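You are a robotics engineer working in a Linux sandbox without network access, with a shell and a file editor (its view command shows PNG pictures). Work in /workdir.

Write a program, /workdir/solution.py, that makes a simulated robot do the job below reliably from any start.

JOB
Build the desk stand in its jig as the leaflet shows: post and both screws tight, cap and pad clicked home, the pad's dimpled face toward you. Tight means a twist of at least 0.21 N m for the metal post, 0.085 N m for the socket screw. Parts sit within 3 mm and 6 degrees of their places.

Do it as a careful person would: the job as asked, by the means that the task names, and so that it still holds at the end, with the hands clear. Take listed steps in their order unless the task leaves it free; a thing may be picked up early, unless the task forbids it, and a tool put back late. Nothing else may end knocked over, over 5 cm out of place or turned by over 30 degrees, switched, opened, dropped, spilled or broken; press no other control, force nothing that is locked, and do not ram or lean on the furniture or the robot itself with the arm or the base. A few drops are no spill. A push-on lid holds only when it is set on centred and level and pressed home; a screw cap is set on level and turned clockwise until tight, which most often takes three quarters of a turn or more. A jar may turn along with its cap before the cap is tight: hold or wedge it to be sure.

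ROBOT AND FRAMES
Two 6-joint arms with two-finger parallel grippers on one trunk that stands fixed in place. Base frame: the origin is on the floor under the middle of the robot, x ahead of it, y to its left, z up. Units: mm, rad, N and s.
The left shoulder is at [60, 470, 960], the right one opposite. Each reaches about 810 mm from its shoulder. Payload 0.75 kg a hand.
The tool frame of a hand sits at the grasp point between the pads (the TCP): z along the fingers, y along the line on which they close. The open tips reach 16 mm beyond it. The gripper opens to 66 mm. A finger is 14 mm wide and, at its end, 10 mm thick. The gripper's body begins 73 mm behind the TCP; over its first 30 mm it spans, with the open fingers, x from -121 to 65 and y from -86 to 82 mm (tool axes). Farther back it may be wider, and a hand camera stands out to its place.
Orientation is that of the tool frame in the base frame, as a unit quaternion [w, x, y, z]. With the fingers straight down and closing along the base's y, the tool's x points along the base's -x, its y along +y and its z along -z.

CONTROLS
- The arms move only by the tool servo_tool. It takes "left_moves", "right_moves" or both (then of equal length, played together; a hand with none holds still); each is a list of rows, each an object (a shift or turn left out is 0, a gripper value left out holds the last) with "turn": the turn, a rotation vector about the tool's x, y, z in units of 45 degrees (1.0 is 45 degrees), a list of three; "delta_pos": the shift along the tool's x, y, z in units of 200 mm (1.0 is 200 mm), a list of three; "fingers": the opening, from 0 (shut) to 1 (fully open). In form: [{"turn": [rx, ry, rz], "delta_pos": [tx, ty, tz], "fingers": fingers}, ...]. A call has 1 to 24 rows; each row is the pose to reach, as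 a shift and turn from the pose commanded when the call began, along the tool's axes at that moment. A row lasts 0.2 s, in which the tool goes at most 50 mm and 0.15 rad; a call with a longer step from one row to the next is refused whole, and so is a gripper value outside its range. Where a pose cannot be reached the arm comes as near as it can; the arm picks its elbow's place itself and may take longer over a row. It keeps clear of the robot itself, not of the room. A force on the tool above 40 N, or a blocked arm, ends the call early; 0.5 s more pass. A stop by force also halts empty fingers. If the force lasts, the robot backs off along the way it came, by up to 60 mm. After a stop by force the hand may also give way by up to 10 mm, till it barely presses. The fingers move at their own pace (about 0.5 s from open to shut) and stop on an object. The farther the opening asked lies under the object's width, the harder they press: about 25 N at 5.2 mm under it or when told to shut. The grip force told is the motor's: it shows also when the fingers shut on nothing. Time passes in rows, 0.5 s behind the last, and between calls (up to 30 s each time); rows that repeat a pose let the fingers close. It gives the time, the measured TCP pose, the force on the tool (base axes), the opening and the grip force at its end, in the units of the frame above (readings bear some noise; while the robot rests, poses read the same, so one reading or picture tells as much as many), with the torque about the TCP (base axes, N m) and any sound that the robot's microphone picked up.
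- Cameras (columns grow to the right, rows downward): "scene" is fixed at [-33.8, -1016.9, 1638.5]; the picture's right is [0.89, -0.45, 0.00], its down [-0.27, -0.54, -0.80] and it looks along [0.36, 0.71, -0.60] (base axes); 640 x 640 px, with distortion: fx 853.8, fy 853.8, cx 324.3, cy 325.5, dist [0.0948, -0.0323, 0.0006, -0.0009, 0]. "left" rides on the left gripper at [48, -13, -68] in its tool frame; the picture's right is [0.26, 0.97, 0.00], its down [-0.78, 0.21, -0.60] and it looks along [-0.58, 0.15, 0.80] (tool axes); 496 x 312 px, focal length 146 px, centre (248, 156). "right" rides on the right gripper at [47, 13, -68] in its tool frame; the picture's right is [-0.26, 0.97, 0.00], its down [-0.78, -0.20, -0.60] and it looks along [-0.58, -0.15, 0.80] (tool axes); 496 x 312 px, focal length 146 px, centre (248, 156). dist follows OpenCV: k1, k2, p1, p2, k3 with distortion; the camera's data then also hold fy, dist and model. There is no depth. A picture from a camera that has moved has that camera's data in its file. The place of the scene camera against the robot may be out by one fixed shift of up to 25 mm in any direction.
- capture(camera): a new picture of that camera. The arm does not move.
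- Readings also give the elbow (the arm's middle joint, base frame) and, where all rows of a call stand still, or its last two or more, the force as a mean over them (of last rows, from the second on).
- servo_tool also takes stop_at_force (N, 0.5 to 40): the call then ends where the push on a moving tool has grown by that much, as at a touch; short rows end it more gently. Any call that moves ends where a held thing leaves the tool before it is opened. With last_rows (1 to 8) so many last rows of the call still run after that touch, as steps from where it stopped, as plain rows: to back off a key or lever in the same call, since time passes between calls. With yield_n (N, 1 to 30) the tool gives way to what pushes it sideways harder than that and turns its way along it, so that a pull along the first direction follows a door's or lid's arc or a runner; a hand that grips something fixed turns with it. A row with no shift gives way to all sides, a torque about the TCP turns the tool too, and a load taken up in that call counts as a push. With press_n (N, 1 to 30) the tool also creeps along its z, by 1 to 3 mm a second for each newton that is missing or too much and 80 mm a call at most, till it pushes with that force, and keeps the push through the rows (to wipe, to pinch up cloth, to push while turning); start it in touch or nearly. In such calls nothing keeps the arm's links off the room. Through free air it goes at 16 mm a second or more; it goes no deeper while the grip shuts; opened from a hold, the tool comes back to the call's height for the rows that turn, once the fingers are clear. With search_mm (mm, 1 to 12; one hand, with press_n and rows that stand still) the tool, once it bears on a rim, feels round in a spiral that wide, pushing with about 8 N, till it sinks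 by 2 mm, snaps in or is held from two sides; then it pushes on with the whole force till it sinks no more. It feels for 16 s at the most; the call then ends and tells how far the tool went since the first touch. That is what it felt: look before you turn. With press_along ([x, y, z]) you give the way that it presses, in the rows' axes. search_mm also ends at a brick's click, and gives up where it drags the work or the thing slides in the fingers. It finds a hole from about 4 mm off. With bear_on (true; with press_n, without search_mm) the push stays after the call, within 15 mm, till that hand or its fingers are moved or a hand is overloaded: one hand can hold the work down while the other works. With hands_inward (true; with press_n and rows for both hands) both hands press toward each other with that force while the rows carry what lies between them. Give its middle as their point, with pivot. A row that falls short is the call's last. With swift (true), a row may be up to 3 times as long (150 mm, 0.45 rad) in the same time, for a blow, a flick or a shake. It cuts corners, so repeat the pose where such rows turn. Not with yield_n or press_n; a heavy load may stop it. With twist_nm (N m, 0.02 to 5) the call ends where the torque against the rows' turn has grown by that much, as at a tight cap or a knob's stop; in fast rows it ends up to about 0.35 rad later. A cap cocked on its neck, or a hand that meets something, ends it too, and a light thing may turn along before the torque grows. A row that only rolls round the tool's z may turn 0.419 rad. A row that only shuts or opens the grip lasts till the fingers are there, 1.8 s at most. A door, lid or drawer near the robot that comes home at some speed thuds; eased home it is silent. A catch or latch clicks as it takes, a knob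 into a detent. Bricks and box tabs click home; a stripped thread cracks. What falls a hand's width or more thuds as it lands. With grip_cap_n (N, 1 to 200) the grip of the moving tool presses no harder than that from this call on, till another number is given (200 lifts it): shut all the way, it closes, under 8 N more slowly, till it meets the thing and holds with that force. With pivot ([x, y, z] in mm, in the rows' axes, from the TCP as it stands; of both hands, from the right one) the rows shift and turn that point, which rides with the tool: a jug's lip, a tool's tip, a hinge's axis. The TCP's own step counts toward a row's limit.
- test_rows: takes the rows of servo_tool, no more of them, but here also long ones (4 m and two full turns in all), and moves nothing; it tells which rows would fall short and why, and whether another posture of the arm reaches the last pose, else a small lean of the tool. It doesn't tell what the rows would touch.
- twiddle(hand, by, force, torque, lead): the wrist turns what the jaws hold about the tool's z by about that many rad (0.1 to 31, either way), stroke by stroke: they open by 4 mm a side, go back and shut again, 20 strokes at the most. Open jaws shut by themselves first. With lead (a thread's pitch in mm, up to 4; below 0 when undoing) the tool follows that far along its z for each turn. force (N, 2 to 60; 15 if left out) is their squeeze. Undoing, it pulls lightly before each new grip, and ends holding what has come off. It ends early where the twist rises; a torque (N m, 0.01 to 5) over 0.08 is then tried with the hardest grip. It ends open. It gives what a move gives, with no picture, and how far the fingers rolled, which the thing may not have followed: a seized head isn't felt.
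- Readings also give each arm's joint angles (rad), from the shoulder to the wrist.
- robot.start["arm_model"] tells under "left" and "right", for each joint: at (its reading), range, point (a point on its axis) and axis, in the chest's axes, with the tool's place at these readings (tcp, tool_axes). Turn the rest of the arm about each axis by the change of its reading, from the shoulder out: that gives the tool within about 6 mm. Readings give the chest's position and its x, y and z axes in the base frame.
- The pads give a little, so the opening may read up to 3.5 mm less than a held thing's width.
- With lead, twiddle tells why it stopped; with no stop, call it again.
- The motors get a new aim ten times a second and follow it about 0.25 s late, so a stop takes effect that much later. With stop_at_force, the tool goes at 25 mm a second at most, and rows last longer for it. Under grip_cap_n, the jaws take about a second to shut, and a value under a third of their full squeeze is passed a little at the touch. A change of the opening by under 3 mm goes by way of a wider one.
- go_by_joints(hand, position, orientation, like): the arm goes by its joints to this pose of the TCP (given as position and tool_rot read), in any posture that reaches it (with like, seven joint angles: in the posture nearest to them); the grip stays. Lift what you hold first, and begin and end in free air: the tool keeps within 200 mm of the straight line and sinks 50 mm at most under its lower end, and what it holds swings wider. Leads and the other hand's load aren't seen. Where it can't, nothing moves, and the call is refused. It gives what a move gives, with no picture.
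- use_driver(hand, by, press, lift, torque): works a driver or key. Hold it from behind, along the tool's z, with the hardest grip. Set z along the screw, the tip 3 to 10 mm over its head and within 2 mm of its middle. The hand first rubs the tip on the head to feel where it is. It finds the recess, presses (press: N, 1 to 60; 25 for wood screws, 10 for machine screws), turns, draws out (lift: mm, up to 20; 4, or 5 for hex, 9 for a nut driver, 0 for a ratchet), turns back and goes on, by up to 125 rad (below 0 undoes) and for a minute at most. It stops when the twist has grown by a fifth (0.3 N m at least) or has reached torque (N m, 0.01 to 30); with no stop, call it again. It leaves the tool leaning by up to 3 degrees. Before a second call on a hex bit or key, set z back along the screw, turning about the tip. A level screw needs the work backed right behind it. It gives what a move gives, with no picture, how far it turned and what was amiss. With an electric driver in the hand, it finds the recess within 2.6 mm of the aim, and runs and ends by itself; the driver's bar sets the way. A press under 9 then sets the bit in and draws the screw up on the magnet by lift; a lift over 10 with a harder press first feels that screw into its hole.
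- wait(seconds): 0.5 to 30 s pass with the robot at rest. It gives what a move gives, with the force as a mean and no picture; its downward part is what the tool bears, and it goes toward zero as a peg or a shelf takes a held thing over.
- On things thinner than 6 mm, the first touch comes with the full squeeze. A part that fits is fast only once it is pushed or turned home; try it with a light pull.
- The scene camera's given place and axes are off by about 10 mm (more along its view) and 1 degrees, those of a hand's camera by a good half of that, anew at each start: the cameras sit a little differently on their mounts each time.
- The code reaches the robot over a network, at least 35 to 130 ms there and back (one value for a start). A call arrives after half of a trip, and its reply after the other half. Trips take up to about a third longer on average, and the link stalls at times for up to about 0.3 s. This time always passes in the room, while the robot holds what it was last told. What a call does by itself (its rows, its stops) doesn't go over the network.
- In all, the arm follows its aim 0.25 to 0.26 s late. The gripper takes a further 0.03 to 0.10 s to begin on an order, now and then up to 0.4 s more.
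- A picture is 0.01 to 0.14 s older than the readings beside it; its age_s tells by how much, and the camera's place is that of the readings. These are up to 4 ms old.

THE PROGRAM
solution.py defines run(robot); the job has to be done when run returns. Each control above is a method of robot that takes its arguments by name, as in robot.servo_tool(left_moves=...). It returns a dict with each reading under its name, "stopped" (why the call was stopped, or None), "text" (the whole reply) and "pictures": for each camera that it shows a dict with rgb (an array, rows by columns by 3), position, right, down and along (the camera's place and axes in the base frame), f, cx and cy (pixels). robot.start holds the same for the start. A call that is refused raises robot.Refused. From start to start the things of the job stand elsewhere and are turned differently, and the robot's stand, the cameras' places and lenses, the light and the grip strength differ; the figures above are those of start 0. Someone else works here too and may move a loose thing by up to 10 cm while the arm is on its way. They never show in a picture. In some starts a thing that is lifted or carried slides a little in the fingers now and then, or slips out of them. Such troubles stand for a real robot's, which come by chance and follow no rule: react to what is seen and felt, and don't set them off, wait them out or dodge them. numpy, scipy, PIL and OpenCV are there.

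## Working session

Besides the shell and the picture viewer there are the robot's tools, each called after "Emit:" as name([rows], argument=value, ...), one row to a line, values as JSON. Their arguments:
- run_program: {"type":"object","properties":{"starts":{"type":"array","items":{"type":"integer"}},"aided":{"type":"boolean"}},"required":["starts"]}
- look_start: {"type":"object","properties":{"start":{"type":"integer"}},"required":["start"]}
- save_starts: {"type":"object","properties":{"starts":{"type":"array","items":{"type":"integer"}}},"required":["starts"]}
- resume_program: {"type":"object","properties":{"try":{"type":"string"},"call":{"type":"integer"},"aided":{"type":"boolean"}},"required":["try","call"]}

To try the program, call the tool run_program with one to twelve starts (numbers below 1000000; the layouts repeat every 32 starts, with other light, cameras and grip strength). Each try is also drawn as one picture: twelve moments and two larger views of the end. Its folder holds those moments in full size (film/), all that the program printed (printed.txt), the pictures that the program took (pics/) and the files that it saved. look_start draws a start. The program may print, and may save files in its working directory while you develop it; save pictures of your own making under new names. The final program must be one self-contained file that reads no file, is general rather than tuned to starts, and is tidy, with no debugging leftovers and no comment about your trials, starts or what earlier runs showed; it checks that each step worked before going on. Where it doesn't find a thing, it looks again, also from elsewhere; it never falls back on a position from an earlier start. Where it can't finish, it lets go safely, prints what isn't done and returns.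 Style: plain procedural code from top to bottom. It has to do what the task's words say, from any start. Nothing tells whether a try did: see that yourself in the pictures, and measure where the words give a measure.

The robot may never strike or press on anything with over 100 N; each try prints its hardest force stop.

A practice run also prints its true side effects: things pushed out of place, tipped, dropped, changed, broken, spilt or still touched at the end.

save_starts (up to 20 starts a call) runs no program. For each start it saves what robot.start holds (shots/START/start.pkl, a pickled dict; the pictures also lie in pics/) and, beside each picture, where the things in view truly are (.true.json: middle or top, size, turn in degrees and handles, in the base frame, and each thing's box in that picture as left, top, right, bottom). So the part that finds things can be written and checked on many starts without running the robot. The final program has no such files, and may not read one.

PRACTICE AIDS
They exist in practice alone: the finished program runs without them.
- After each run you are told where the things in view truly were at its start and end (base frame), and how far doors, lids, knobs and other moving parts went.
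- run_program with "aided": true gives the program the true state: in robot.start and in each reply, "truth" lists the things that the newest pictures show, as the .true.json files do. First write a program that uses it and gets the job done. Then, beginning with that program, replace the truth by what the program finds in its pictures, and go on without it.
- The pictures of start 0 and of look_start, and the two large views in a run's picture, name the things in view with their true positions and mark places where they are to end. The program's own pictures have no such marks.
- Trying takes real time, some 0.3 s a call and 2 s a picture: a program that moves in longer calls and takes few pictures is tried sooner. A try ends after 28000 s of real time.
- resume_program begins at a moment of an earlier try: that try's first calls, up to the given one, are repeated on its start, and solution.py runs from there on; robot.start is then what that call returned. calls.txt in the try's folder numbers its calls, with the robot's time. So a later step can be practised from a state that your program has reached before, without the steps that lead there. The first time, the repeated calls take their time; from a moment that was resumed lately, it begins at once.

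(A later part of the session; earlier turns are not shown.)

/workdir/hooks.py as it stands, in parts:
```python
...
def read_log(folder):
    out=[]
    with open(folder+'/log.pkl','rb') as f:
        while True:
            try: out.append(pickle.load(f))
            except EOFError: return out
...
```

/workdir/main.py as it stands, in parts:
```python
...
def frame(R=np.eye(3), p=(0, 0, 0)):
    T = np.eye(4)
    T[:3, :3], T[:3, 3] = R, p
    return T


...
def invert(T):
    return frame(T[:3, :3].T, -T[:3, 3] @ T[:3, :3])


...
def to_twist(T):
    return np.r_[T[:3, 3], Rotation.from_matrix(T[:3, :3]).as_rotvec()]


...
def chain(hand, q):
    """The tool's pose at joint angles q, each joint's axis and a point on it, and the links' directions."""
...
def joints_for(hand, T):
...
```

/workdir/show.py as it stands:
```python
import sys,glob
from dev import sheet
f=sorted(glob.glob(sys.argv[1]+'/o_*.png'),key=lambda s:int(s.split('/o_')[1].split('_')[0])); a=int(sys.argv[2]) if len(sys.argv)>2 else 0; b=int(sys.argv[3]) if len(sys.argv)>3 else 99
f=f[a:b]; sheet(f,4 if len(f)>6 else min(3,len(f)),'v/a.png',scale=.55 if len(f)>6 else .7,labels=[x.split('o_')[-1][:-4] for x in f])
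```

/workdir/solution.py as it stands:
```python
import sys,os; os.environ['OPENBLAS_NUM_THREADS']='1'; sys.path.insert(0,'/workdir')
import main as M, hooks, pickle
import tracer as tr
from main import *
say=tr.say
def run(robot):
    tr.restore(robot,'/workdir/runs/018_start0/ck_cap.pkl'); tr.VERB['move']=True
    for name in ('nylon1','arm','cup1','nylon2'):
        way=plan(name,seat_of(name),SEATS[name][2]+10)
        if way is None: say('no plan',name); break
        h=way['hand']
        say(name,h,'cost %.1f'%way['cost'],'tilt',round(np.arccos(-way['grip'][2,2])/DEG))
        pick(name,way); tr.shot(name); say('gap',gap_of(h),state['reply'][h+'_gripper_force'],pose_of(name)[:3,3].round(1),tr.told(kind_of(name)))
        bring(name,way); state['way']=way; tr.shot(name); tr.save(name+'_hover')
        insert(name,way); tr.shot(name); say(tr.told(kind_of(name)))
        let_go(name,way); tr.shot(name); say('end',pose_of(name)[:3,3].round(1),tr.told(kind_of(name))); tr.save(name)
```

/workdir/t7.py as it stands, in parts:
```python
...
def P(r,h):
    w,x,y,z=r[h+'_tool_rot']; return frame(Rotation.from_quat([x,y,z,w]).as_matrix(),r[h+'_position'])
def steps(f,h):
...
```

```bash
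cd /workdir; cat runs/019_start0/printed.txt; python show.py runs/019_start0; ls runs/019_start0; cat hooks.py dbg.py dev.py
```

```text
[532] nylon1 left cost 7.0 tilt 30
[535] look l nylon1:0.53
[537] look l nylon1:0.45
[539] look l nylon1:0.46
[545] settle False 6 [ 2.2 -0.6  3.1]
[548] look l jig:0.28 nylon1:0.38 inhand [ 5.1  0.1 13.8] ax [-28.   -1.3]
[548] gap 22.0 25.1 [562.6  53.5 795.7] [([561, 54, 793], -90, 14), ([558, 12, 766], -90, 0)]
[550] look l nylon1:0.41 inhand [ 4.8  0.3 13.5] ax [-27.5  -2.5] off [-2.1 -2.6 41.5]
[552] look l nylon1:0.46 inhand [ 4.7  0.4 13.2] ax [-27.7  -3.5] off [ 1.3 -2.5 37.7]
[552] CK nylon1_hover
[556] settle False 4 [ 2.1 -1.9 18.2]
[557] look l nylon1:0.43 inhand [ 4.8  0.4 13.1] ax [-27.6  -4.4] off [ 2.2 -1.9 43. ]
[561] settle False 4 [-0.2  0.1  3.7]
[562] look l nylon1:0.52 inhand [ 4.8  0.5 13.1] ax [-27.6  -5.2] off [-0.4 -0.5 27.7]
[566] settle False 4 [-0.4  1.7  4.5]
[567] look l nylon1:0.52 inhand [ 4.8  0.5 13. ] ax [-27.8  -6. ] off [-0.9  1.2 29.1]
[571] settle False 4 [ 0.5 -1.1  6.9]
[572] look l nylon1:0.48 inhand [ 4.8  0.5 12.9] ax [-27.9  -6.6] off [ 0.6 -1.8 31.1]
[573] bear (3.5,)  sank 12.7 Fz -2.0 [-0.4  0.9 18.4]
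[574] bear (3.5,)  sank 1.1 Fz 4.8 [ 0.1  0.8 17.4]
[575] bear (3, 2)  sank 7.1 Fz -1.0 [-0.9  1.4 10.3]
[577] bear (3, 3)  sank 2.1 Fz 6.1 [ 7.4 -0.9  9.1]
[579] bear (3, 4)  sank 1.5 Fz 5.4 [8.3 1.7 8.8]
[581] look l collar:0.28 nylon1:0.21 inhand [ 4.8  0.5 12.9] ax [-27.9  -6.6] off [ 8.5  1.9 10.1]
[581] [([419, -95, 890], -56, 84), ([558, 12, 766], -90, 0)]
[583] servo_tool {} | heard: thud | F [-4.2, 7.3, -2.9] gap 38.1 [423.4 -93.6 953. ]
[584] look l collar:0.13 nylon1:0.04
[584] end [416.8 -96.  887.1] [([370, -82, 757], 58, 12), ([558, 12, 766], -90, 0)]
[584] CK nylon1
[584] arm right cost 1.4 tilt 0
[587] look r arm:0.55
[589] look r arm:0.47
[591] look r arm:0.42
[592] settle True 1 [ 0.2 -0.1  0.6]
[595] look r arm:0.45 inhand [-25.5  -0.2  18.9] ax [1.9 0.3]
[595] gap 17.1 25.4 [ 596.1 -286.9  774. ] [([595, -284, 775], 161, 0)]
[598] look r arm:0.44 inhand [-25.6  -0.3  19.1] ax [1.3 0.2] off [ 0.7  2.8 40.1]
[600] look r arm:0.48 inhand [-25.5  -0.3  19.1] ax [1.  0.3] off [ 0.8  2.  27.7]
[600] CK arm_hover
[604] settle False 4 [-1.9 -1.2  0.6]
[605] look r arm:0.54 inhand [-25.4  -0.3  19.1] ax [0.7 0.2] off [-1.5  0.5 21.9]
[606] settle True 1 [ 0.3 -0.2  2.2]
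[607] look r arm:0.51 inhand [-25.5  -0.3  19.1] ax [0.7 0.2] off [ 0.8  1.  24. ]
[608] bear (3.5,)  sank 5.0 Fz -0.1 [ 0.9  0.2 18.9]
[609] bear (3.5,)  sank 1.9 Fz 6.7 [ 1.2  0.5 17.1]
[610] bear (3.5,)  sank 0.3 Fz 6.3 [ 1.4  0.5 16.8]
[611] bear (3, 2)  sank 0.5 Fz 8.5 [ 3.3  1.9 16.4]
[612] bear (3.5,)  sank 0.0 Fz 6.6 [ 3.8  2.3 16.5]
[613] bear (3, 3)  sank 0.5 Fz 4.9 [ 4.7  3.8 16.1]
[614] bear (3.5,)  sank 0.3 Fz 8.1 [ 5.6  4.3 15.9]
[615] bear (3, 4)  sank -0.1 Fz 3.3 [ 5.6  6.1 16. ]
[616] bear (3.5,)  sank 0.0 Fz 4.9 [ 5.6  6.5 16. ]
[617] look r arm:0.55 inhand [-25.5  -0.2  18.7] ax [1.4 0.3] off [ 5.4  7.6 15.3]
[617] [([420, -88, 904], -90, 1)]
[620] look r collar:0.26 nylon1:0.30 arm:0.29
[620] end [416.7 -95.4 887.8] [([411, -88, 891], -86, 21)]
[620] CK arm
[620] cup1 right cost 6.7 tilt 30
[622] look r cup1:0.58
[624] look r cup1:0.56
[626] look r cup1:0.55
[628] settle True 2 [ 0.1 -0.7  0.9]
[631] look r cup1:0.67 inhand [ 6.3 -0.  16.3] ax [-28.6  -0.1]
[631] gap 20.7 24.9 [558.4 -33.7 789.1] [([556, -32, 790], -90, 1), ([557, -74, 766], -90, 0)]
[633] look r board:0.24 collar:0.21 arm:0.23 cup1:0.62 inhand [ 6.4  0.  16.1] ax [-29.3  -0.2] off [ 0.9  1.2 30.7]
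[635] look r board:0.03 collar:0.27 arm:0.24 cup1:0.57 inhand [ 6.3 -0.  16.2] ax [-29.3  -0.3] off [ 1.3  1.7 16.4]
[635] CK cup1_hover
[639] settle False 4 [1.8 0.5 5.6]
[640] look r board:0.03 collar:0.25 arm:0.22 cup1:0.61 inhand [ 6.2 -0.  16.3] ax [-28.   -0.3] off [ 2.1  2.  15.4]
[644] settle False 4 [1.3 0.6 5.2]
[645] look r board:0.18 collar:0.25 arm:0.19 cup1:0.61 inhand [ 5.8 -0.1 16.7] ax [-26.1  -0.2] off [ 1.9  2.1 14.7]
[648] servo_tool {} | heard: thud | F [0.5, 0.9, -2.1] gap 20.6 [ 0.7 -0.6 10.9]
[649] settle False 4 [-0.2 -1.1  0.8]
[650] look r collar:0.25 arm:0.21 cup1:0.63 inhand [ 5.7 -0.1 16.8] ax [-25.1  -0. ] off [-0.  -0.3 10.1]
[651] bear (3.5,)  sank 4.9 Fz 1.5 [-0.8 -2.6  5.1]
[652] bear (3.5,)  sank 4.4 Fz 1.1 [-2.4 -4.   0.7]
[653] look r collar:0.24 arm:0.29 cup1:0.66 inhand [ 5.7 -0.1 16.9] ax [-23.2   0. ] off [-2.9 -4.   0.9]
[653] [([411, -100, 901], -74, 6), ([557, -74, 766], -90, 0)]
[654] servo_tool {} | heard: thud | F [-4.4, -3.1, -1.6] gap 35.7 [-3.2 -5.3  0.9]
[656] look r arm:0.12 cup1:0.13
[656] end [416.8 -96.4 901.2] [([421, -103, 758], -92, 0), ([557, -74, 766], -90, 0)]
[656] CK cup1
[656] no plan nylon2
calls.txt
ck_arm.pkl
ck_arm_hover.pkl
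ck_cup1.pkl
ck_cup1_hover.pkl
ck_nylon1.pkl
ck_nylon1_hover.pkl
film
film.png
log.pkl
o_548_nylon1.png
o_552_nylon1.png
o_581_nylon1.png
o_584_nylon1.png
o_595_arm.png
o_600_arm.png
o_617_arm.png
o_620_arm.png
o_631_cup1.png
o_635_cup1.png
o_653_cup1.png
o_656_cup1.png
pics
printed.txt
solution.py
"""dev only: records calls, replays them offline"""
import pickle, os, json, cv2, numpy as np
from PIL import Image
class Refused(Exception): pass
class Recorder:
    def __init__(s,robot,first=0):
        s.robot=robot; s.start=robot.start; s.Refused=robot.Refused; s.n=first; s.file=open('log.pkl','wb'); s.truth=robot.start.get('truth')
        s.dump('start',{},robot.start)
    def dump(s,name,k,r):
        if r is not None:
            r=dict(r)
            if r.get('pictures') and name!='start': r['pictures']={c:dict(p,rgb=None,png=cv2.imencode('.png',p['rgb'],[cv2.IMWRITE_PNG_COMPRESSION,1])[1]) for c,p in r['pictures'].items()}
        pickle.dump((s.n,name,k,r),s.file); s.file.flush()
    def __getattr__(s,name):
        def call(**k):
            s.n+=1
            try: r=getattr(s.robot,name)(**k)
            except s.Refused as e:
                s.dump(name,k,{'refused':str(e)}); raise
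            if r.get('truth'): s.truth=r['truth']
            s.dump(name,k,r); return r
        return call
def read_log(folder):
    out=[]
    with open(folder+'/log.pkl','rb') as f:
        while True:
            try: out.append(pickle.load(f))
            except EOFError: return out
def with_rgb(folder,n,r):
    r=dict(r)
    if r.get('pictures'):
        r['pictures']={c:(p if p['rgb'] is not None else dict(p,rgb=cv2.imdecode(p['png'],1))) for c,p in r['pictures'].items()}
    return r
class Diverged(BaseException): pass
class Replay:
    Refused=Refused
    def __init__(s,folder,after=None):
        s.folder=folder; s.log=read_log(folder); s.start=s.log[0][3]; s.i=0; s.n=s.log[0][0]; s.truth=s.start.get('truth')
        if after is not None: s.i=[l[0] for l in s.log].index(after); s.n=after
    def __getattr__(s,name):
        def call(**k):
            s.i+=1
            if s.i>=len(s.log) or s.log[s.i][1]!=name: raise Diverged(s.n)
            s.n,_,_,r=s.log[s.i]
            if 'refused' in r: raise Refused(r['refused'])
            if r.get('truth'): s.truth=r['truth']
            return with_rgb(s.folder,s.n,r)
        return call
import numpy as np, cv2, pickle, copy, time
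import main as M
from main import *
from dev import sheet, truth, load
np.set_printoptions(suppress=True,precision=2,linewidth=170)
OFF={'foot plate':('foot',(0,6,-26)),'base dome':('dome',(0,0,-16.5)),'grip sleeve':('sleeve',(0,0,-40)),'metal post':('post',(0,0,-55.5)),'arm collar':('collar',(-20.5,0,-15.25)),'swivel arm':('arm',(-44.5,0,-16)),'pad holder':('holder',(-17,0,-16)),'post cap':('cap',(0,0,-7.5)),'sample charging pad':('pad',(0,0,-61.5)),'steel weight':('weight',(0,0,-3)),'nylon washer':('nylon',(0,0,-1)),'brass cup washer':('cup',(0,0,-2.75)),'socket screw':('screw',(0,0,-9))}
def true_poses(T):
    out=[]
    for t in T:
        if t['name'] in OFF:
            k,o=OFF[t['name']]; P=at(*t['centre'],t['yaw']*DEG)@at(*o); P[2,3]=t['foot_top_z'][0]; out.append((k,P,t['tilt']))
    return out
def overlay(view,names=None,S=3,crop=None,extra=()):
    im=cv2.resize((255*(view['rgb']/255)**.7).astype(np.uint8),None,fx=S,fy=S,interpolation=cv2.INTER_CUBIC)
    cam=locate_camera(view['hand'])[0]
    for n,T in [(n,pose_of(n)) for n in (names or list(things)) if n in things]+list(extra):
        P=visible_edges(view,cam,n,T)[0]
        for u in (project(view,apply(invert(cam)@T,P))+.5)*S-.5: cv2.circle(im,(int(u[0]*8),int(u[1]*8)),7,(255,0,0),-1,cv2.LINE_AA,3)
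    c,_=cv2.findContours((~view['free']).astype(np.uint8),cv2.RETR_LIST,cv2.CHAIN_APPROX_NONE)
    for k in c: cv2.polylines(im,[k*S+S//2],True,(0,80,255),1)
    return im if crop is None else im[crop[1]*S:crop[3]*S,crop[0]*S:crop[2]*S]
class Fake:
    def __init__(s,start): s.start=start
import numpy as np, cv2, json, pickle
from PIL import Image
from scipy.spatial.transform import Rotation as Rot
def load(s): return pickle.load(open(f'/workdir/shots/{s}/start.pkl','rb'))
def truth(s):
    seen={}
    for c in ('scene','left','right'):
        for t in json.load(open(f'/workdir/shots/{s}/pics/000_{c}.true.json'))['things']:
            seen[(t['name'],tuple(t['centre']))]=t
    return list(seen.values())
def ray(p,u,v):
    K=np.array([[p['f'],0,p['cx']],[0,p.get('fy',p['f']),p['cy']],[0,0,1.]])
    x=cv2.undistortPoints(np.array([[[u,v]]],float),K,np.array(p.get('dist',[0,0,0,0,0.]),float))[0,0]
    return np.array(p['right'])*x[0]+np.array(p['down'])*x[1]+np.array(p['along'])
def hit(p,u,v,z):
    d=ray(p,u,v); o=np.array(p['position']); return o+d*(z-o[2])/d[2]
def pic(path):
    p=json.load(open(path.replace('.png','.json')))
    for k in ('position','right','down','along'): p[k]=np.array(p[k])
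    p['rgb']=np.array(Image.open(path).convert('RGB')); return p
def sheet(ims,cols,out,scale=1,labels=None):
    ims=[np.array(Image.open(i).convert('RGB')) if isinstance(i,str) else i for i in ims]
    ims=[cv2.resize(i,None,fx=scale,fy=scale,interpolation=cv2.INTER_CUBIC if scale>=1 else cv2.INTER_AREA) for i in ims]
    h=max(i.shape[0] for i in ims); w=max(i.shape[1] for i in ims)
    rows=-(-len(ims)//cols); W=np.zeros((rows*h,cols*w,3),np.uint8)
    for k,i in enumerate(ims):
        if i.ndim==2: i=np.dstack([i]*3)
        W[k//cols*h:k//cols*h+i.shape[0],k%cols*w:k%cols*w+i.shape[1]]=i
        if labels: cv2.putText(W,str(labels[k]),(k%cols*w+4,k//cols*h+16),0,0.55,(255,60,60),2)
    Image.fromarray(W).save(out)
```

View /workdir/v/a.png

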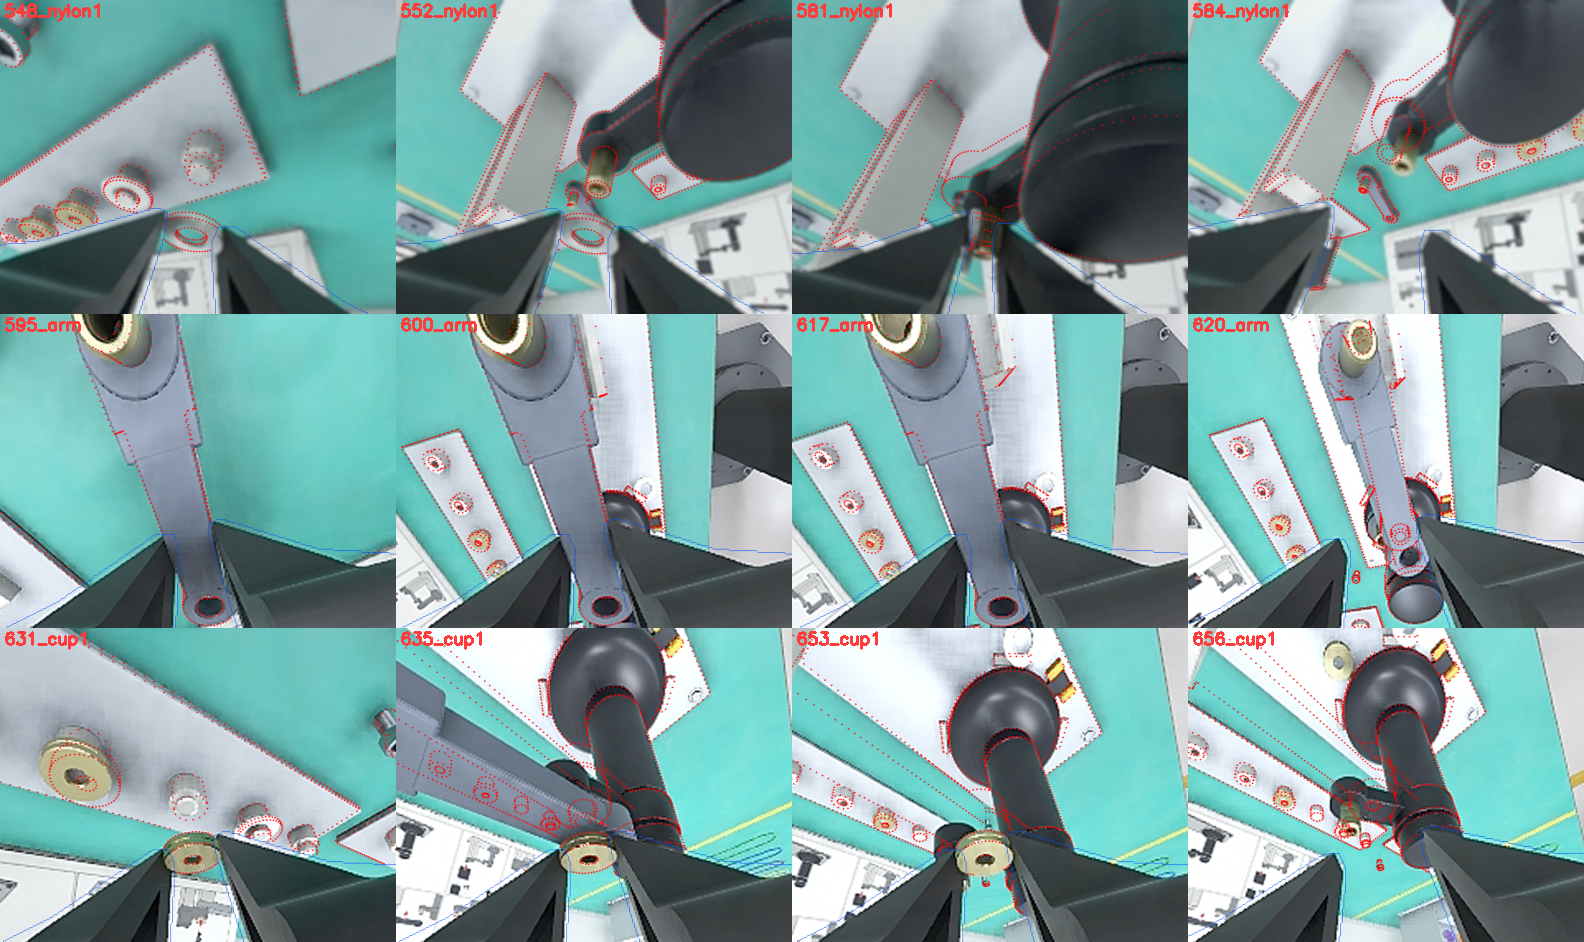

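```bash
cd /workdir; cat t7.py; cat t8.py | head -40; python - <<'E'
import hooks
L=hooks.read_log('runs/019_start0')
for n,name,k,r in L:
    if n==600:
        for t in r['truth'][:3]: print(t)
        print([ (t['name']) for t in r['truth']])
    if n==608: print(r['text'])
E
```

```text
from dbg import *
import hooks
def P(r,h):
    w,x,y,z=r[h+'_tool_rot']; return frame(Rotation.from_quat([x,y,z,w]).as_matrix(),r[h+'_position'])
def steps(f,h):
    aim=None; out=[]
    for n,name,k,r in hooks.read_log(f)[1:]:
        if 'refused' in r or name=='capture': continue
        q=np.delete(r[h+'_joint angles'],2); qp=joints_for(h,P(r,h))
        if name=='go_by_joints' and k['hand']==h:
            w,x,y,z=k['orientation']; aim=frame(Rotation.from_quat([x,y,z,w]).as_matrix(),k['position'])
        elif name=='servo_tool' and h+'_moves' in k and aim is not None:
            Ts=[aim@from_twist(np.r_[np.array(w.get('delta_pos',[0,0,0]))*200,np.array(w.get('turn',[0,0,0]))*45*DEG]) for w in k[h+'_moves']]; aim=Ts[-1]
            out.append(dict(n=n,aims=np.array([joints_for(h,T) for T in Ts]),q0=q0,q=qp,dq=q-last,r=r,raw=q))
        last=q; q0=qp
    return out
if __name__=='__main__':
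  S=steps('runs/013_start0','left'); C=np.array([0,1.1,.5,0,0,0])*DEG
  print('centre moves rms',np.std([s['dq'] for s in S[2:300:2]],0)/DEG,'pose-vs-raw',np.std([s['q']-s['raw'] for s in S[:300]],0)/DEG,np.mean([s['q']-s['raw'] for s in S[:300]],0))
  W=np.full((3*260,6*260,3),255,np.uint8)
  for i,s in enumerate(S[1:300:2]):
    m=i%3; u=(s['aims'][0 if m<2 else -1]-s['q0']+C)/DEG
    for j in range(6):
        ox,oy=j*260+130,m*260+130
        if i<3:
            for g in (-1,-.5,0,.5,1): cv2.line(W,(ox-120,oy-int(g*90)),(ox+120,oy-int(g*90)),(220,220,220)); cv2.line(W,(ox-int(g*90),oy-120),(ox-int(g*90),oy+120),(220,220,220))
        cv2.circle(W,(int(ox+u[j]*90),int(oy-s['dq'][j]/DEG*90)),2,(0,0,0),-1)
  cv2.imwrite('v/a.png',W)
  for s in S[300:]: print(s['n'],(s['aims'][-1]-s['q'])/DEG,s['r']['left_position'],s['r']['left_force'],s['r']['stopped'])
from t7 import *
for f,h in (('runs/015_start0','left'),('runs/014_start0','left'),('runs/014_start0','right'),('runs/013_start0','left')):
  S=steps(f,h); D=[]
  for s in S:
    u=(s['aims'][-1]-s['q0']+LAG)/DEG
    if abs(u[2])<.02 and abs(u).max()<4 and len(s['aims'])<3: D.append((stretch(h,chain(h,s['aims'][-1])[0]),*s['dq']/DEG,*u))
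  D=np.array(D)
  for a,b in ((0,500),(500,560),(560,580),(580,590),(590,595),(595,601)):
    d=D[(D[:,0]>a)&(D[:,0]<=b)]
    if len(d): 
        w=d[abs(d[:,11])<.02]
        print(f,h,a,b,len(d),'elbow mean %.2f sd %.2f'%(d[:,3].mean(),d[:,3].std()),'wrist sd %.2f'%w[:,5].std(), 'corr roll %.2f'%np.corrcoef(abs(d[:,3]),abs(d[:,12]))[0,1])
S=steps('runs/015_start0','left')
print(hooks.read_log('runs/015_start0')[1][3]['text'])
{'name': 'foot plate', 'centre': [408.0, -45.0, 784.0], 'size': [90.0, 102.0, 52.0], 'yaw': -90.0, 'tilt': 0, 'foot_top_z': [758.0, 810.0]}
{'name': 'base dome', 'centre': [415.0, -45.0, 778.0], 'size': [90.0, 90.0, 33.0], 'yaw': -141.0, 'tilt': 0, 'foot_top_z': [762.0, 795.0]}
{'name': 'grip sleeve', 'centre': [414.0, -45.0, 835.0], 'size': [40.0, 40.0, 80.0], 'yaw': 8.0, 'tilt': 0, 'foot_top_z': [795.0, 875.0]}
['foot plate', 'base dome', 'grip sleeve', 'arm collar', 'swivel arm', 'pad holder', 'nylon washer', 'brass cup washer', 'nylon washer', 'brass cup washer', 'metal post', 'post cap', 'sample charging pad', 'socket screw', 'socket screw', 'fastener board']
time: 843.9
left_position: [267.1, 470.5, 1054.1]
left_tool_rot: [-0.01, -0.004, 1.0, -0.002]
left_force: [0.4, -0.8, -0.3]
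left_moment: [-0.05, -0.04, 0.0]
left_finger_gap: 38.1
left_gripper_force: 0.0
left_joint angles: [-0.005, -0.49, 0.0, 2.058, 0.003, 1.595, 0.003]
left_elbow: [-31.8, 470.2, 1251.1]
right_position: [414.9, -120.5, 928.3]
right_tool_rot: [-0.018, -0.693, 0.721, 0.0]
right_force: [-3.1, -4.1, -0.1]
right_moment: [-0.03, -0.09, 0.02]
right_finger_gap: 17.1
right_gripper_force: 24.8
right_joint angles: [0.778, 0.562, 0.0, 1.19, 0.0, 1.426, -0.756]
right_elbow: [211.3, -322.2, 1182.4]
right joints allow a turn about the tool's z of: [3.665, -2.269]
chest position: [-0.1, -0.0, 960.0]
chest axes: [[1.0, 0.0, 0.0], [0.0, 1.0, 0.0], [0.0, 0.0, 1.0]]
```

```bash
cd /workdir; python t7.py | tail -5; cat runs/013_start0/solution.py
```

```text
338 [ 1.13  4.95  2.21 -0.32 -0.86  0.21] [354.5, 320.6, 773.9] [-5.1, 3.4, 7.4] None
339 [ 1.18  4.69  3.4  -0.12  0.09 -0.22] [354.1, 322.6, 773.8] [3.8, 0.1, 8.7] None
340 [ 0.91  3.06  2.94 -0.56 -0.82  0.46] [355.3, 325.9, 773.2] [6.3, -4.8, -3.4] None
341 [ 0.7   4.37  3.79 -0.24 -0.37  1.  ] [354.8, 326.2, 772.9] [4.6, -4.1, 10.4] None
342 [ 0.98  5.02  3.72 -0.73  0.11  1.65] [353.9, 331.6, 773.1] [5.0, -2.7, 12.9] None
import sys,os; os.environ['OPENBLAS_NUM_THREADS']='1'; sys.path.insert(0,'/workdir')
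import main as M, hooks, pickle
from main import *
def run(robot):
    begin(hooks.Recorder(robot)); out=[]; rng=np.random.default_rng(1); hand='left'
    C=np.array([0,1.1,.5,0,0,0])*DEG
    def sync(T):
        x,y,z,w=Rotation.from_matrix(T[:3,:3]).as_quat()
        order('go_by_joints',hand=hand,position=T[:3,3].tolist(),orientation=[w,x,y,z]); state['aim']=T
    def steer(tag,*qs,**k):
        q0=state['joints'][hand].copy(); Ts=[chain(hand,q)[0] for q in qs]
        r=order('servo_tool',**{hand+'_moves':[as_row(invert(state['aim'])@T) for T in Ts]},**k); state['aim']=Ts[-1]
        out.append((tag,q0,np.array(qs),state['joints'][hand].copy(),np.array(r[hand+'_joint angles']),r[hand+'_force'],r[hand+'_moment'],r['stopped']))
    park('right')
    T=tool_pose((420,70,930),-40*DEG,12*DEG); travel(hand,T); sync(T)
    q=lambda: state['joints'][hand]
    home=q().copy()
    for i in range(150):
        steer('centre',q()-C)
        u=rng.uniform(.1,1,6)*np.sign(home-q()+rng.normal(0,.3*DEG,6))*np.array([.6,0,0,.9,.9,.9])*DEG
        if i%3==0: steer('step',q()-C+u)
        elif i%3==1: steer('pulse',q()-C+1.5*u,q()-C+.3*u)
        else: steer('dither',*[q()-C+.7*u+a*np.sign(u)*np.array([.6,0,0,1,1,1])*DEG for a in (.6,-.5,.4,-.3,.2,-.1,0)])
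    set_gap(hand,0)
    T=tool_pose((330,330,790),0,0); sync(raised(T,150)); sync(T)
    for i in range(12):
        steer('down',q()-C+np.array([0,1.5,0,0,0,0])*DEG)
    for rep in range(2):
      for a in (2,3,4,5):
        steer('press',q()-C+np.array([0,a,0,0,0,0])*DEG)
      home=q().copy()
      for i in range(20):
        steer('press',home-C+(np.array([0,4.5,2,0,0,0])+rng.uniform(-1,1,6)*np.array([1,1.5,1.5,1,1,1]))*DEG)
    steer('up',home-C); steer('up',home-C-np.array([0,4,0,0,0,0])*DEG)
    pickle.dump(out,open('id.pkl','wb'))
```

View /workdir/v/a.png

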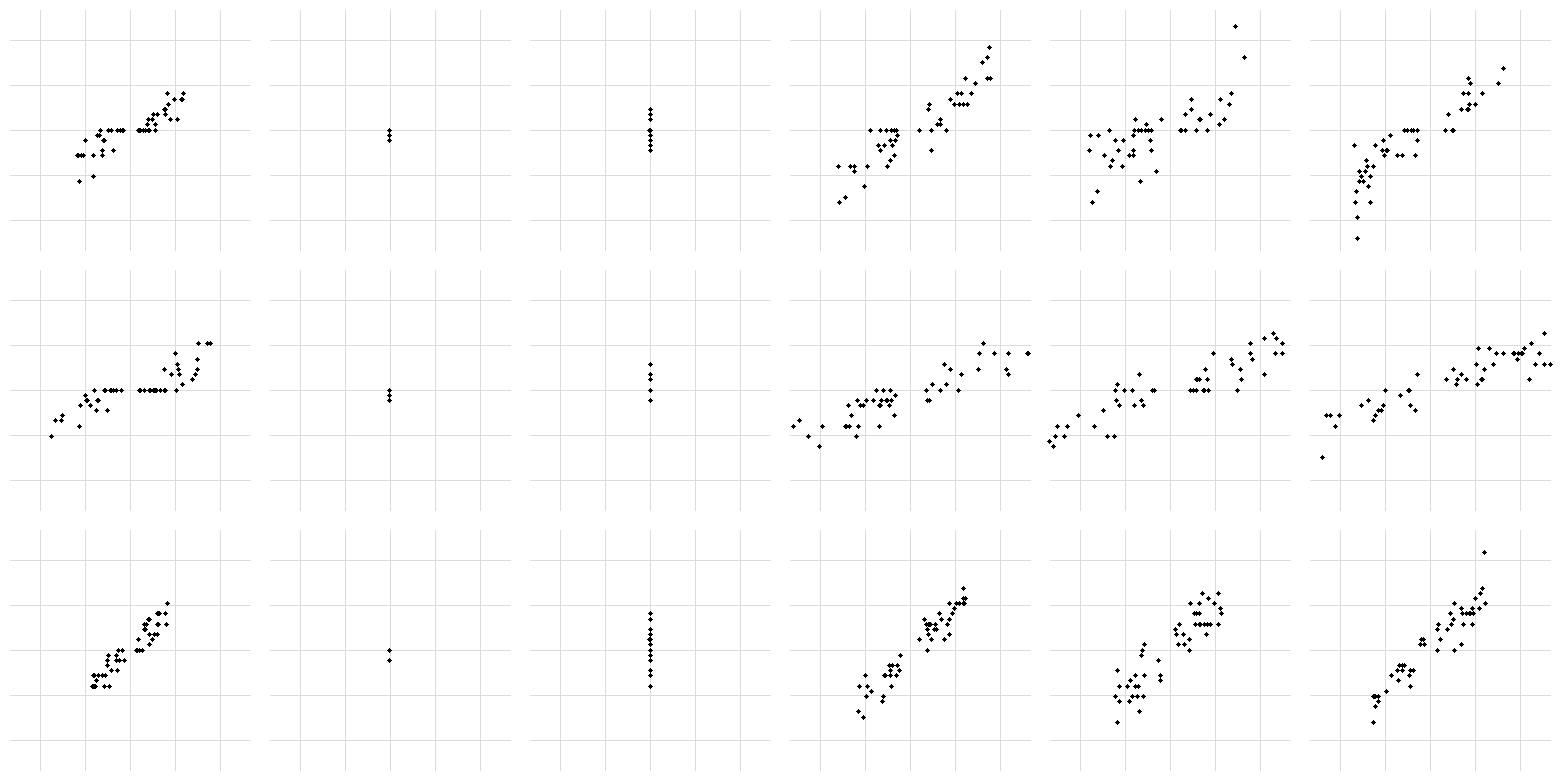

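```bash
cd /workdir; cat > t9.py <<'E'
from t7 import *
S=steps('runs/013_start0','left')
for s in S[2:44]:
    print(s['n'],len(s['aims']),'lag',(s['q']-s['aims'][-1])/DEG,'dq',s['dq']/DEG,s['r']['left_position'],s['r']['time'])
print('centre',np.std([s['dq'] for s in S[2:300:2]],0)/DEG)
for m in range(3): print(m,np.std([s['dq'] for s in S[1+2*m:300:6]],0)/DEG, np.mean([s['q']-s['aims'][-1] for s in S[1+2*m:300:6]],0)/DEG,np.std([s['q']-s['aims'][-1] for s in S[1+2*m:300:6]],0)/DEG)
D=np.array([(s['q']-s['aims'][-1])/DEG for s in S[5:300:6]]); print(np.corrcoef(D.T))
E
python t9.py
```

```text
6 1 lag [-0.    1.03  0.63 -0.08 -0.15  0.17] dq [0. 0. 0. 0. 0. 0.] [417.4, 68.6, 937.1] 8.5
7 2 lag [-0.01  1.14  0.47 -0.02  0.05 -0.27] dq [-0.11 -0.06  0.   -0.17  0.11 -0.34] [418.2, 69.6, 936.9] 9.5
8 1 lag [ 0.    1.1   0.49  0.    0.02 -0.  ] dq [0. 0. 0. 0. 0. 0.] [418.2, 69.6, 937.0] 10.3
9 7 lag [-0.05  1.14  0.38 -0.02  0.14 -0.09] dq [ 0.29  0.    0.   -0.23  0.17  0.52] [416.0, 68.3, 937.1] 12.3
10 1 lag [ 0.    1.1   0.49  0.    0.02 -0.  ] dq [0. 0. 0. 0. 0. 0.] [416.0, 68.3, 937.2] 13.1
11 1 lag [0.06 1.02 0.65 0.18 0.28 0.28] dq [ 0.    0.    0.   -0.06 -0.11 -0.57] [416.4, 68.0, 937.3] 13.9
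12 1 lag [ 0.03  0.99  0.61 -0.17 -0.31 -0.06] dq [ 0.    0.    0.    0.   -0.29 -0.11] [417.0, 67.7, 937.9] 14.7
13 2 lag [ 0.01  1.11  0.56  0.26 -0.11 -0.2 ] dq [ 0.    0.    0.    0.4   0.   -0.29] [416.0, 67.0, 937.5] 15.8
14 1 lag [ 0.03  1.11  0.47 -0.13  0.08  0.21] dq [ 0.    0.    0.   -0.11  0.    0.06] [416.0, 67.2, 937.5] 16.6
15 7 lag [0.04 1.24 0.19 0.06 0.36 0.14] dq [-0.11  0.    0.11 -0.4   0.63  0.4 ] [416.6, 70.1, 937.4] 18.6
16 1 lag [ 0.01  1.09  0.52 -0.   -0.01  0.01] dq [0. 0. 0. 0. 0. 0.] [416.5, 70.1, 937.4] 19.5
17 1 lag [ 0.21  0.97  0.78 -0.01  0.07  0.48] dq [-0.29  0.    0.    0.   -0.34 -0.17] [419.1, 71.4, 937.4] 20.3
18 1 lag [ 0.04  1.11  0.49 -0.18 -0.04  0.09] dq [ 0.    0.    0.   -0.11 -0.06  0.  ] [419.4, 71.4, 937.4] 21.1
19 2 lag [ 0.35  1.04  0.55 -0.15 -0.06  0.31] dq [ 0.52  0.    0.   -0.17 -0.11  0.29] [416.7, 68.4, 937.8] 22.1
20 1 lag [ 0.01  1.19  0.32 -0.05  0.24  0.02] dq [ 0.   -0.11  0.    0.    0.11  0.  ] [416.7, 68.5, 937.8] 22.9
21 7 lag [0.03 1.04 0.55 0.01 0.06 0.12] dq [ 0.    0.   -0.11  0.4  -0.34 -0.17] [416.6, 67.0, 938.3] 25.0
22 1 lag [ 0.   1.1  0.5 -0.   0.   0. ] dq [0. 0. 0. 0. 0. 0.] [416.6, 67.0, 938.3] 25.8
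23 1 lag [-0.22  1.14  0.44  0.04 -0.22  0.39] dq [ 0.4   0.    0.11  0.    0.   -0.34] [414.2, 64.9, 938.2] 26.6
24 1 lag [-0.04  1.05  0.59  0.13 -0.1  -0.18] dq [0. 0. 0. 0. 0. 0.] [414.1, 64.9, 938.2] 27.6
25 2 lag [-0.24  1.07  0.54 -0.01  0.05  0.03] dq [-0.4   0.   -0.11 -0.11  0.34  0.11] [416.4, 68.0, 938.1] 28.6
26 1 lag [-0.03  1.08  0.47  0.11 -0.28 -0.2 ] dq [ 0.    0.    0.    0.   -0.4  -0.17] [417.0, 67.1, 938.6] 29.4
27 7 lag [-0.    1.16  0.72  0.05 -0.18  0.16] dq [-0.4   0.    0.4  -0.29  0.17  0.69] [419.8, 71.9, 936.7] 31.4
28 1 lag [ 0.    1.1   0.49  0.    0.02 -0.  ] dq [0. 0. 0. 0. 0. 0.] [419.8, 71.9, 936.8] 32.2
29 1 lag [0.34 1.1  0.48 0.11 0.46 0.24] dq [ 0.    0.   -0.11 -0.74 -0.11  0.  ] [421.4, 72.9, 937.1] 33.0
30 1 lag [-0.01  1.03  0.59 -0.07 -0.12  0.12] dq [ 0.    0.    0.   -0.06  0.    0.17] [421.7, 73.1, 937.3] 33.9
31 2 lag [0.03 1.18 0.37 0.1  0.33 0.07] dq [0.   0.   0.   0.4  0.4  0.34] [419.4, 72.7, 936.9] 34.9
32 1 lag [ 0.03  1.1   0.47 -0.12  0.08  0.17] dq [0.   0.   0.   0.   0.11 0.  ] [419.4, 72.9, 937.0] 35.7
33 7 lag [ 0.02  1.06  0.51 -0.03  0.03  0.01] dq [ 0.4   0.    0.    0.29 -0.29 -0.34] [416.9, 69.6, 937.4] 37.7
34 1 lag [ 0.   1.1  0.5 -0.   0.   0. ] dq [0. 0. 0. 0. 0. 0.] [416.9, 69.6, 937.4] 38.5
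35 1 lag [-0.2   1.1   0.52 -0.15  0.65 -0.03] dq [ 0.    0.    0.    0.11 -0.23 -0.29] [417.1, 68.8, 937.4] 39.3
36 1 lag [ 0.03  1.13  0.43 -0.07 -0.05  0.05] dq [ 0.    0.    0.    0.   -0.06  0.  ] [417.4, 68.4, 937.6] 40.1
37 2 lag [-0.05  1.1   0.43 -0.23  0.09 -0.01] dq [ 0.   -0.11  0.   -0.4   0.    0.11] [418.4, 69.5, 938.0] 41.1
38 1 lag [-0.02  1.04  0.63  0.11 -0.13 -0.05] dq [0. 0. 0. 0. 0. 0.] [418.2, 69.5, 937.9] 41.9
39 7 lag [-0.05  1.16  0.43  0.06  0.19  0.1 ] dq [-0.29  0.    0.    0.29  0.29 -0.52] [419.3, 71.5, 937.5] 43.9
40 1 lag [ 0.03  1.07  0.54 -0.07 -0.11  0.05] dq [ 0.    0.    0.    0.   -0.11  0.  ] [419.4, 71.3, 937.6] 44.7
41 1 lag [-0.09  1.    0.68 -0.29 -0.04  0.21] dq [ 0.29  0.    0.11  0.57 -0.11 -0.29] [415.7, 67.9, 937.6] 45.8
42 1 lag [-0.03  1.14  0.42  0.19  0.07 -0.23] dq [ 0.    0.    0.    0.11 -0.06 -0.23] [415.5, 67.6, 937.6] 46.5
43 2 lag [-0.17  1.11  0.67 -0.13 -0.37 -0.1 ] dq [-0.23  0.    0.11 -0.4  -0.63  0.11] [418.9, 68.7, 937.0] 47.5
44 1 lag [ 0.01  1.08  0.56  0.01 -0.03 -0.1 ] dq [ 0.    0.    0.11  0.11  0.11 -0.11] [418.7, 68.7, 936.9] 48.4
45 7 lag [-0.09  1.06  0.51  0.14  0.4  -0.09] dq [0.   0.   0.   0.29 0.52 0.11] [416.5, 69.7, 936.7] 50.4
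46 1 lag [-0.    1.13  0.44  0.    0.04 -0.  ] dq [0. 0. 0. 0. 0. 0.] [416.6, 69.6, 936.8] 51.2
47 1 lag [ 0.14  1.04  0.6   0.13  0.23 -0.17] dq [ 0.    0.   -0.11 -0.11  0.06  0.23] [416.5, 69.9, 936.8] 52.0
centre [0.03 0.02 0.05 0.05 0.08 0.07]
0 [0.21 0.02 0.08 0.38 0.34 0.42] [-0.01  1.09  0.51 -0.04  0.1   0.08] [0.19 0.05 0.11 0.21 0.32 0.21]
1 [0.22 0.03 0.06 0.27 0.32 0.29] [ 0.01  1.1   0.52 -0.06 -0.    0.07] [0.13 0.07 0.12 0.16 0.23 0.2 ]
2 [0.26 0.03 0.13 0.38 0.4  0.41] [-0.    1.1   0.49 -0.03  0.02  0.03] [0.07 0.06 0.16 0.1  0.18 0.12]
[[ 1.    0.08  0.12 -0.27 -0.29  0.21]
 [ 0.08  1.   -0.65  0.12  0.38  0.16]
 [ 0.12 -0.65  1.    0.05 -0.69 -0.24]
 [-0.27  0.12  0.05  1.    0.28 -0.31]
 [-0.29  0.38 -0.69  0.28  1.    0.1 ]
 [ 0.21  0.16 -0.24 -0.31  0.1   1.  ]]
```

```bash
cd /workdir; cat > t9.py <<'E'
from t7 import *
np.set_printoptions(precision=3)
for f in ('runs/013_start0','runs/015_start0','runs/019_start0'):
  for h in HANDS:
    A=[];B=[];Cc=[];Dd=[];raws=[]
    for n,name,k,r in hooks.read_log(f)[1:]:
        if 'refused' in r: continue
        q=np.delete(r[h+'_joint angles'],2); T=P(r,h); F=chain(h,q)[0]; raws.append(q)
        A.append(np.r_[T[:3,3]-F[:3,3],to_twist(invert(F)@T)[3:]/DEG])
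        if name=='capture' and k['camera']==h:
            p=r['pictures'][h]; ax=Rotation.from_matrix(np.array([p['right'],p['down'],p['along']]).T).as_matrix(); Tc=frame(ax,p['position'])@invert(MOUNT[h])
            B.append(np.r_[T[:3,3]-Tc[:3,3],to_twist(invert(Tc)@T)[3:]/DEG]); Cc.append((q-joints_for(h,Tc))/DEG); pp=p
    print(f,h,'pose-FK(raw)',np.mean(A,0),np.std(A,0))
    if B: print('   pose-cam',np.mean(B,0),np.std(B,0),'\n   raw-cam',np.mean(Cc,0),np.std(Cc,0))
print(pp['position'],pp['right'],pp['along'])
raws=np.array([np.delete(r['left_joint angles'],2) for n,name,k,r in hooks.read_log('runs/013_start0')[5:300]])
for j in range(6): print(j,np.unique(raws[:,j]))
E
python t9.py
```

```text
runs/013_start0 left pose-FK(raw) [-0.22   0.218  0.18   0.002 -0.046 -0.038] [0.294 0.273 0.357 0.055 0.072 0.068]
runs/013_start0 right pose-FK(raw) [-0.366 -0.029 -0.359  0.006 -0.016  0.02 ] [0.064 0.171 0.092 0.013 0.034 0.055]Traceback (most recent call last):
  File "/workdir/t9.py", line 8, in <module>
    q=np.delete(r[h+'_joint angles'],2); T=P(r,h); F=chain(h,q)[0]; raws.append(q)
                ~^^^^^^^^^^^^^^^^^^^
KeyError: 'left_joint angles'
```

```bash
cd /workdir; python - <<'E'
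import hooks
for n,name,k,r in hooks.read_log('runs/019_start0')[1:8]:
    if name=='capture': print(r.keys(), r['text'][:600], {a:b for a,b in r['pictures'][k['camera']].items() if a not in('png','rgb')}); break
E
sed -i "s/        if 'refused' in r: continue/        if 'refused' in r: continue\n        r0=r if name!='capture' else r0; r=dict(r0,pictures=r.get('pictures'))/" t9.py; sed -i "s/A=\[\];/r0=None;A=[];/" t9.py; python t9.py
```

```text
dict_keys(['stopped', 'text', 'taken', 'truth', 'pictures']) taken {'position': array([497.7, 103.9, 849.7]), 'right': array([ 0.5279,  0.8395, -0.1287]), 'down': array([ 0.429 , -0.1328,  0.8935]), 'along': array([ 0.733 , -0.5268, -0.4302]), 'f': 145.9, 'cx': 248.0, 'cy': 156.0, 'age_s': 0.041}
runs/013_start0 left pose-FK(raw) [-0.22   0.218  0.18   0.002 -0.046 -0.038] [0.294 0.273 0.357 0.055 0.072 0.068]
runs/013_start0 right pose-FK(raw) [-0.366 -0.029 -0.359  0.006 -0.016  0.02 ] [0.064 0.171 0.092 0.013 0.034 0.055]
runs/015_start0 left pose-FK(raw) [-0.118  0.187  0.329 -0.002 -0.042 -0.054] [0.321 0.327 0.413 0.056 0.081 0.066]
   pose-cam [ 0.407  0.01  -0.194  0.038 -0.047  0.023] [0.409 0.154 0.224 0.079 0.068 0.057] 
   raw-cam [-0.06   0.189 -0.26   0.114  0.096 -0.187] [0.052 0.107 0.228 0.054 0.144 0.076]
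runs/015_start0 right pose-FK(raw) [-0.251 -0.258 -0.365  0.073 -0.027  0.007] [0.208 0.186 0.115 0.045 0.052 0.064]
runs/019_start0 left pose-FK(raw) [-0.211  0.13   0.19   0.03  -0.046 -0.027] [0.225 0.207 0.433 0.047 0.07  0.052]
   pose-cam [ 0.406 -0.089 -0.237  0.057 -0.041  0.009] [0.129 0.142 0.24  0.029 0.043 0.05 ] 
   raw-cam [-0.046  0.213 -0.281  0.118  0.101 -0.138] [0.028 0.051 0.09  0.042 0.081 0.041]
runs/019_start0 right pose-FK(raw) [-0.293 -0.193 -0.073  0.008 -0.032  0.042] [0.275 0.219 0.382 0.055 0.074 0.055]
   pose-cam [-0.001 -0.639  0.501  0.003 -0.038  0.062] [0.172 0.339 0.204 0.067 0.06  0.049] 
   raw-cam [-0.058 -0.022 -0.049  0.033  0.115 -0.052] [0.038 0.068 0.118 0.045 0.075 0.051]
[ 362.8 -160.1  992.7] [-0.694  0.7    0.168] [ 0.573  0.678 -0.46 ]
0 [0.843 0.845 0.846 0.848 0.85  0.852 0.853 0.855 0.857 0.859 0.86  0.862 0.864]
1 [0.504 0.506 0.508 0.51  0.511 0.513 0.515 0.517 0.518 0.52  0.522 0.524 0.525 0.527 0.529 0.531 0.532]
2 [1.201 1.203 1.204 1.206 1.208 1.21  1.211 1.213 1.215 1.216 1.218 1.22  1.222 1.223 1.225 1.227 1.229 1.23  1.232 1.234 1.236 1.237 1.239 1.241 1.243 1.244 1.25  1.251
 1.253 1.255]
3 [-0.052 -0.051 -0.049 -0.047 -0.045 -0.044 -0.042 -0.04  -0.038 -0.037 -0.035 -0.033 -0.031 -0.03  -0.028 -0.026 -0.024 -0.023 -0.021]
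4 [1.171 1.173 1.175 1.176 1.178 1.18  1.182 1.183 1.185 1.187 1.189 1.19  1.192 1.194 1.196 1.197 1.199 1.201 1.203 1.204 1.206]
5 [0.141 0.145 0.147 0.148 0.15  0.152 0.154 0.155 0.157 0.159 0.161 0.162 0.164 0.166 0.168 0.169 0.171 0.173 0.175 0.176 0.178 0.18  0.182 0.183 0.185 0.187 0.188]
```

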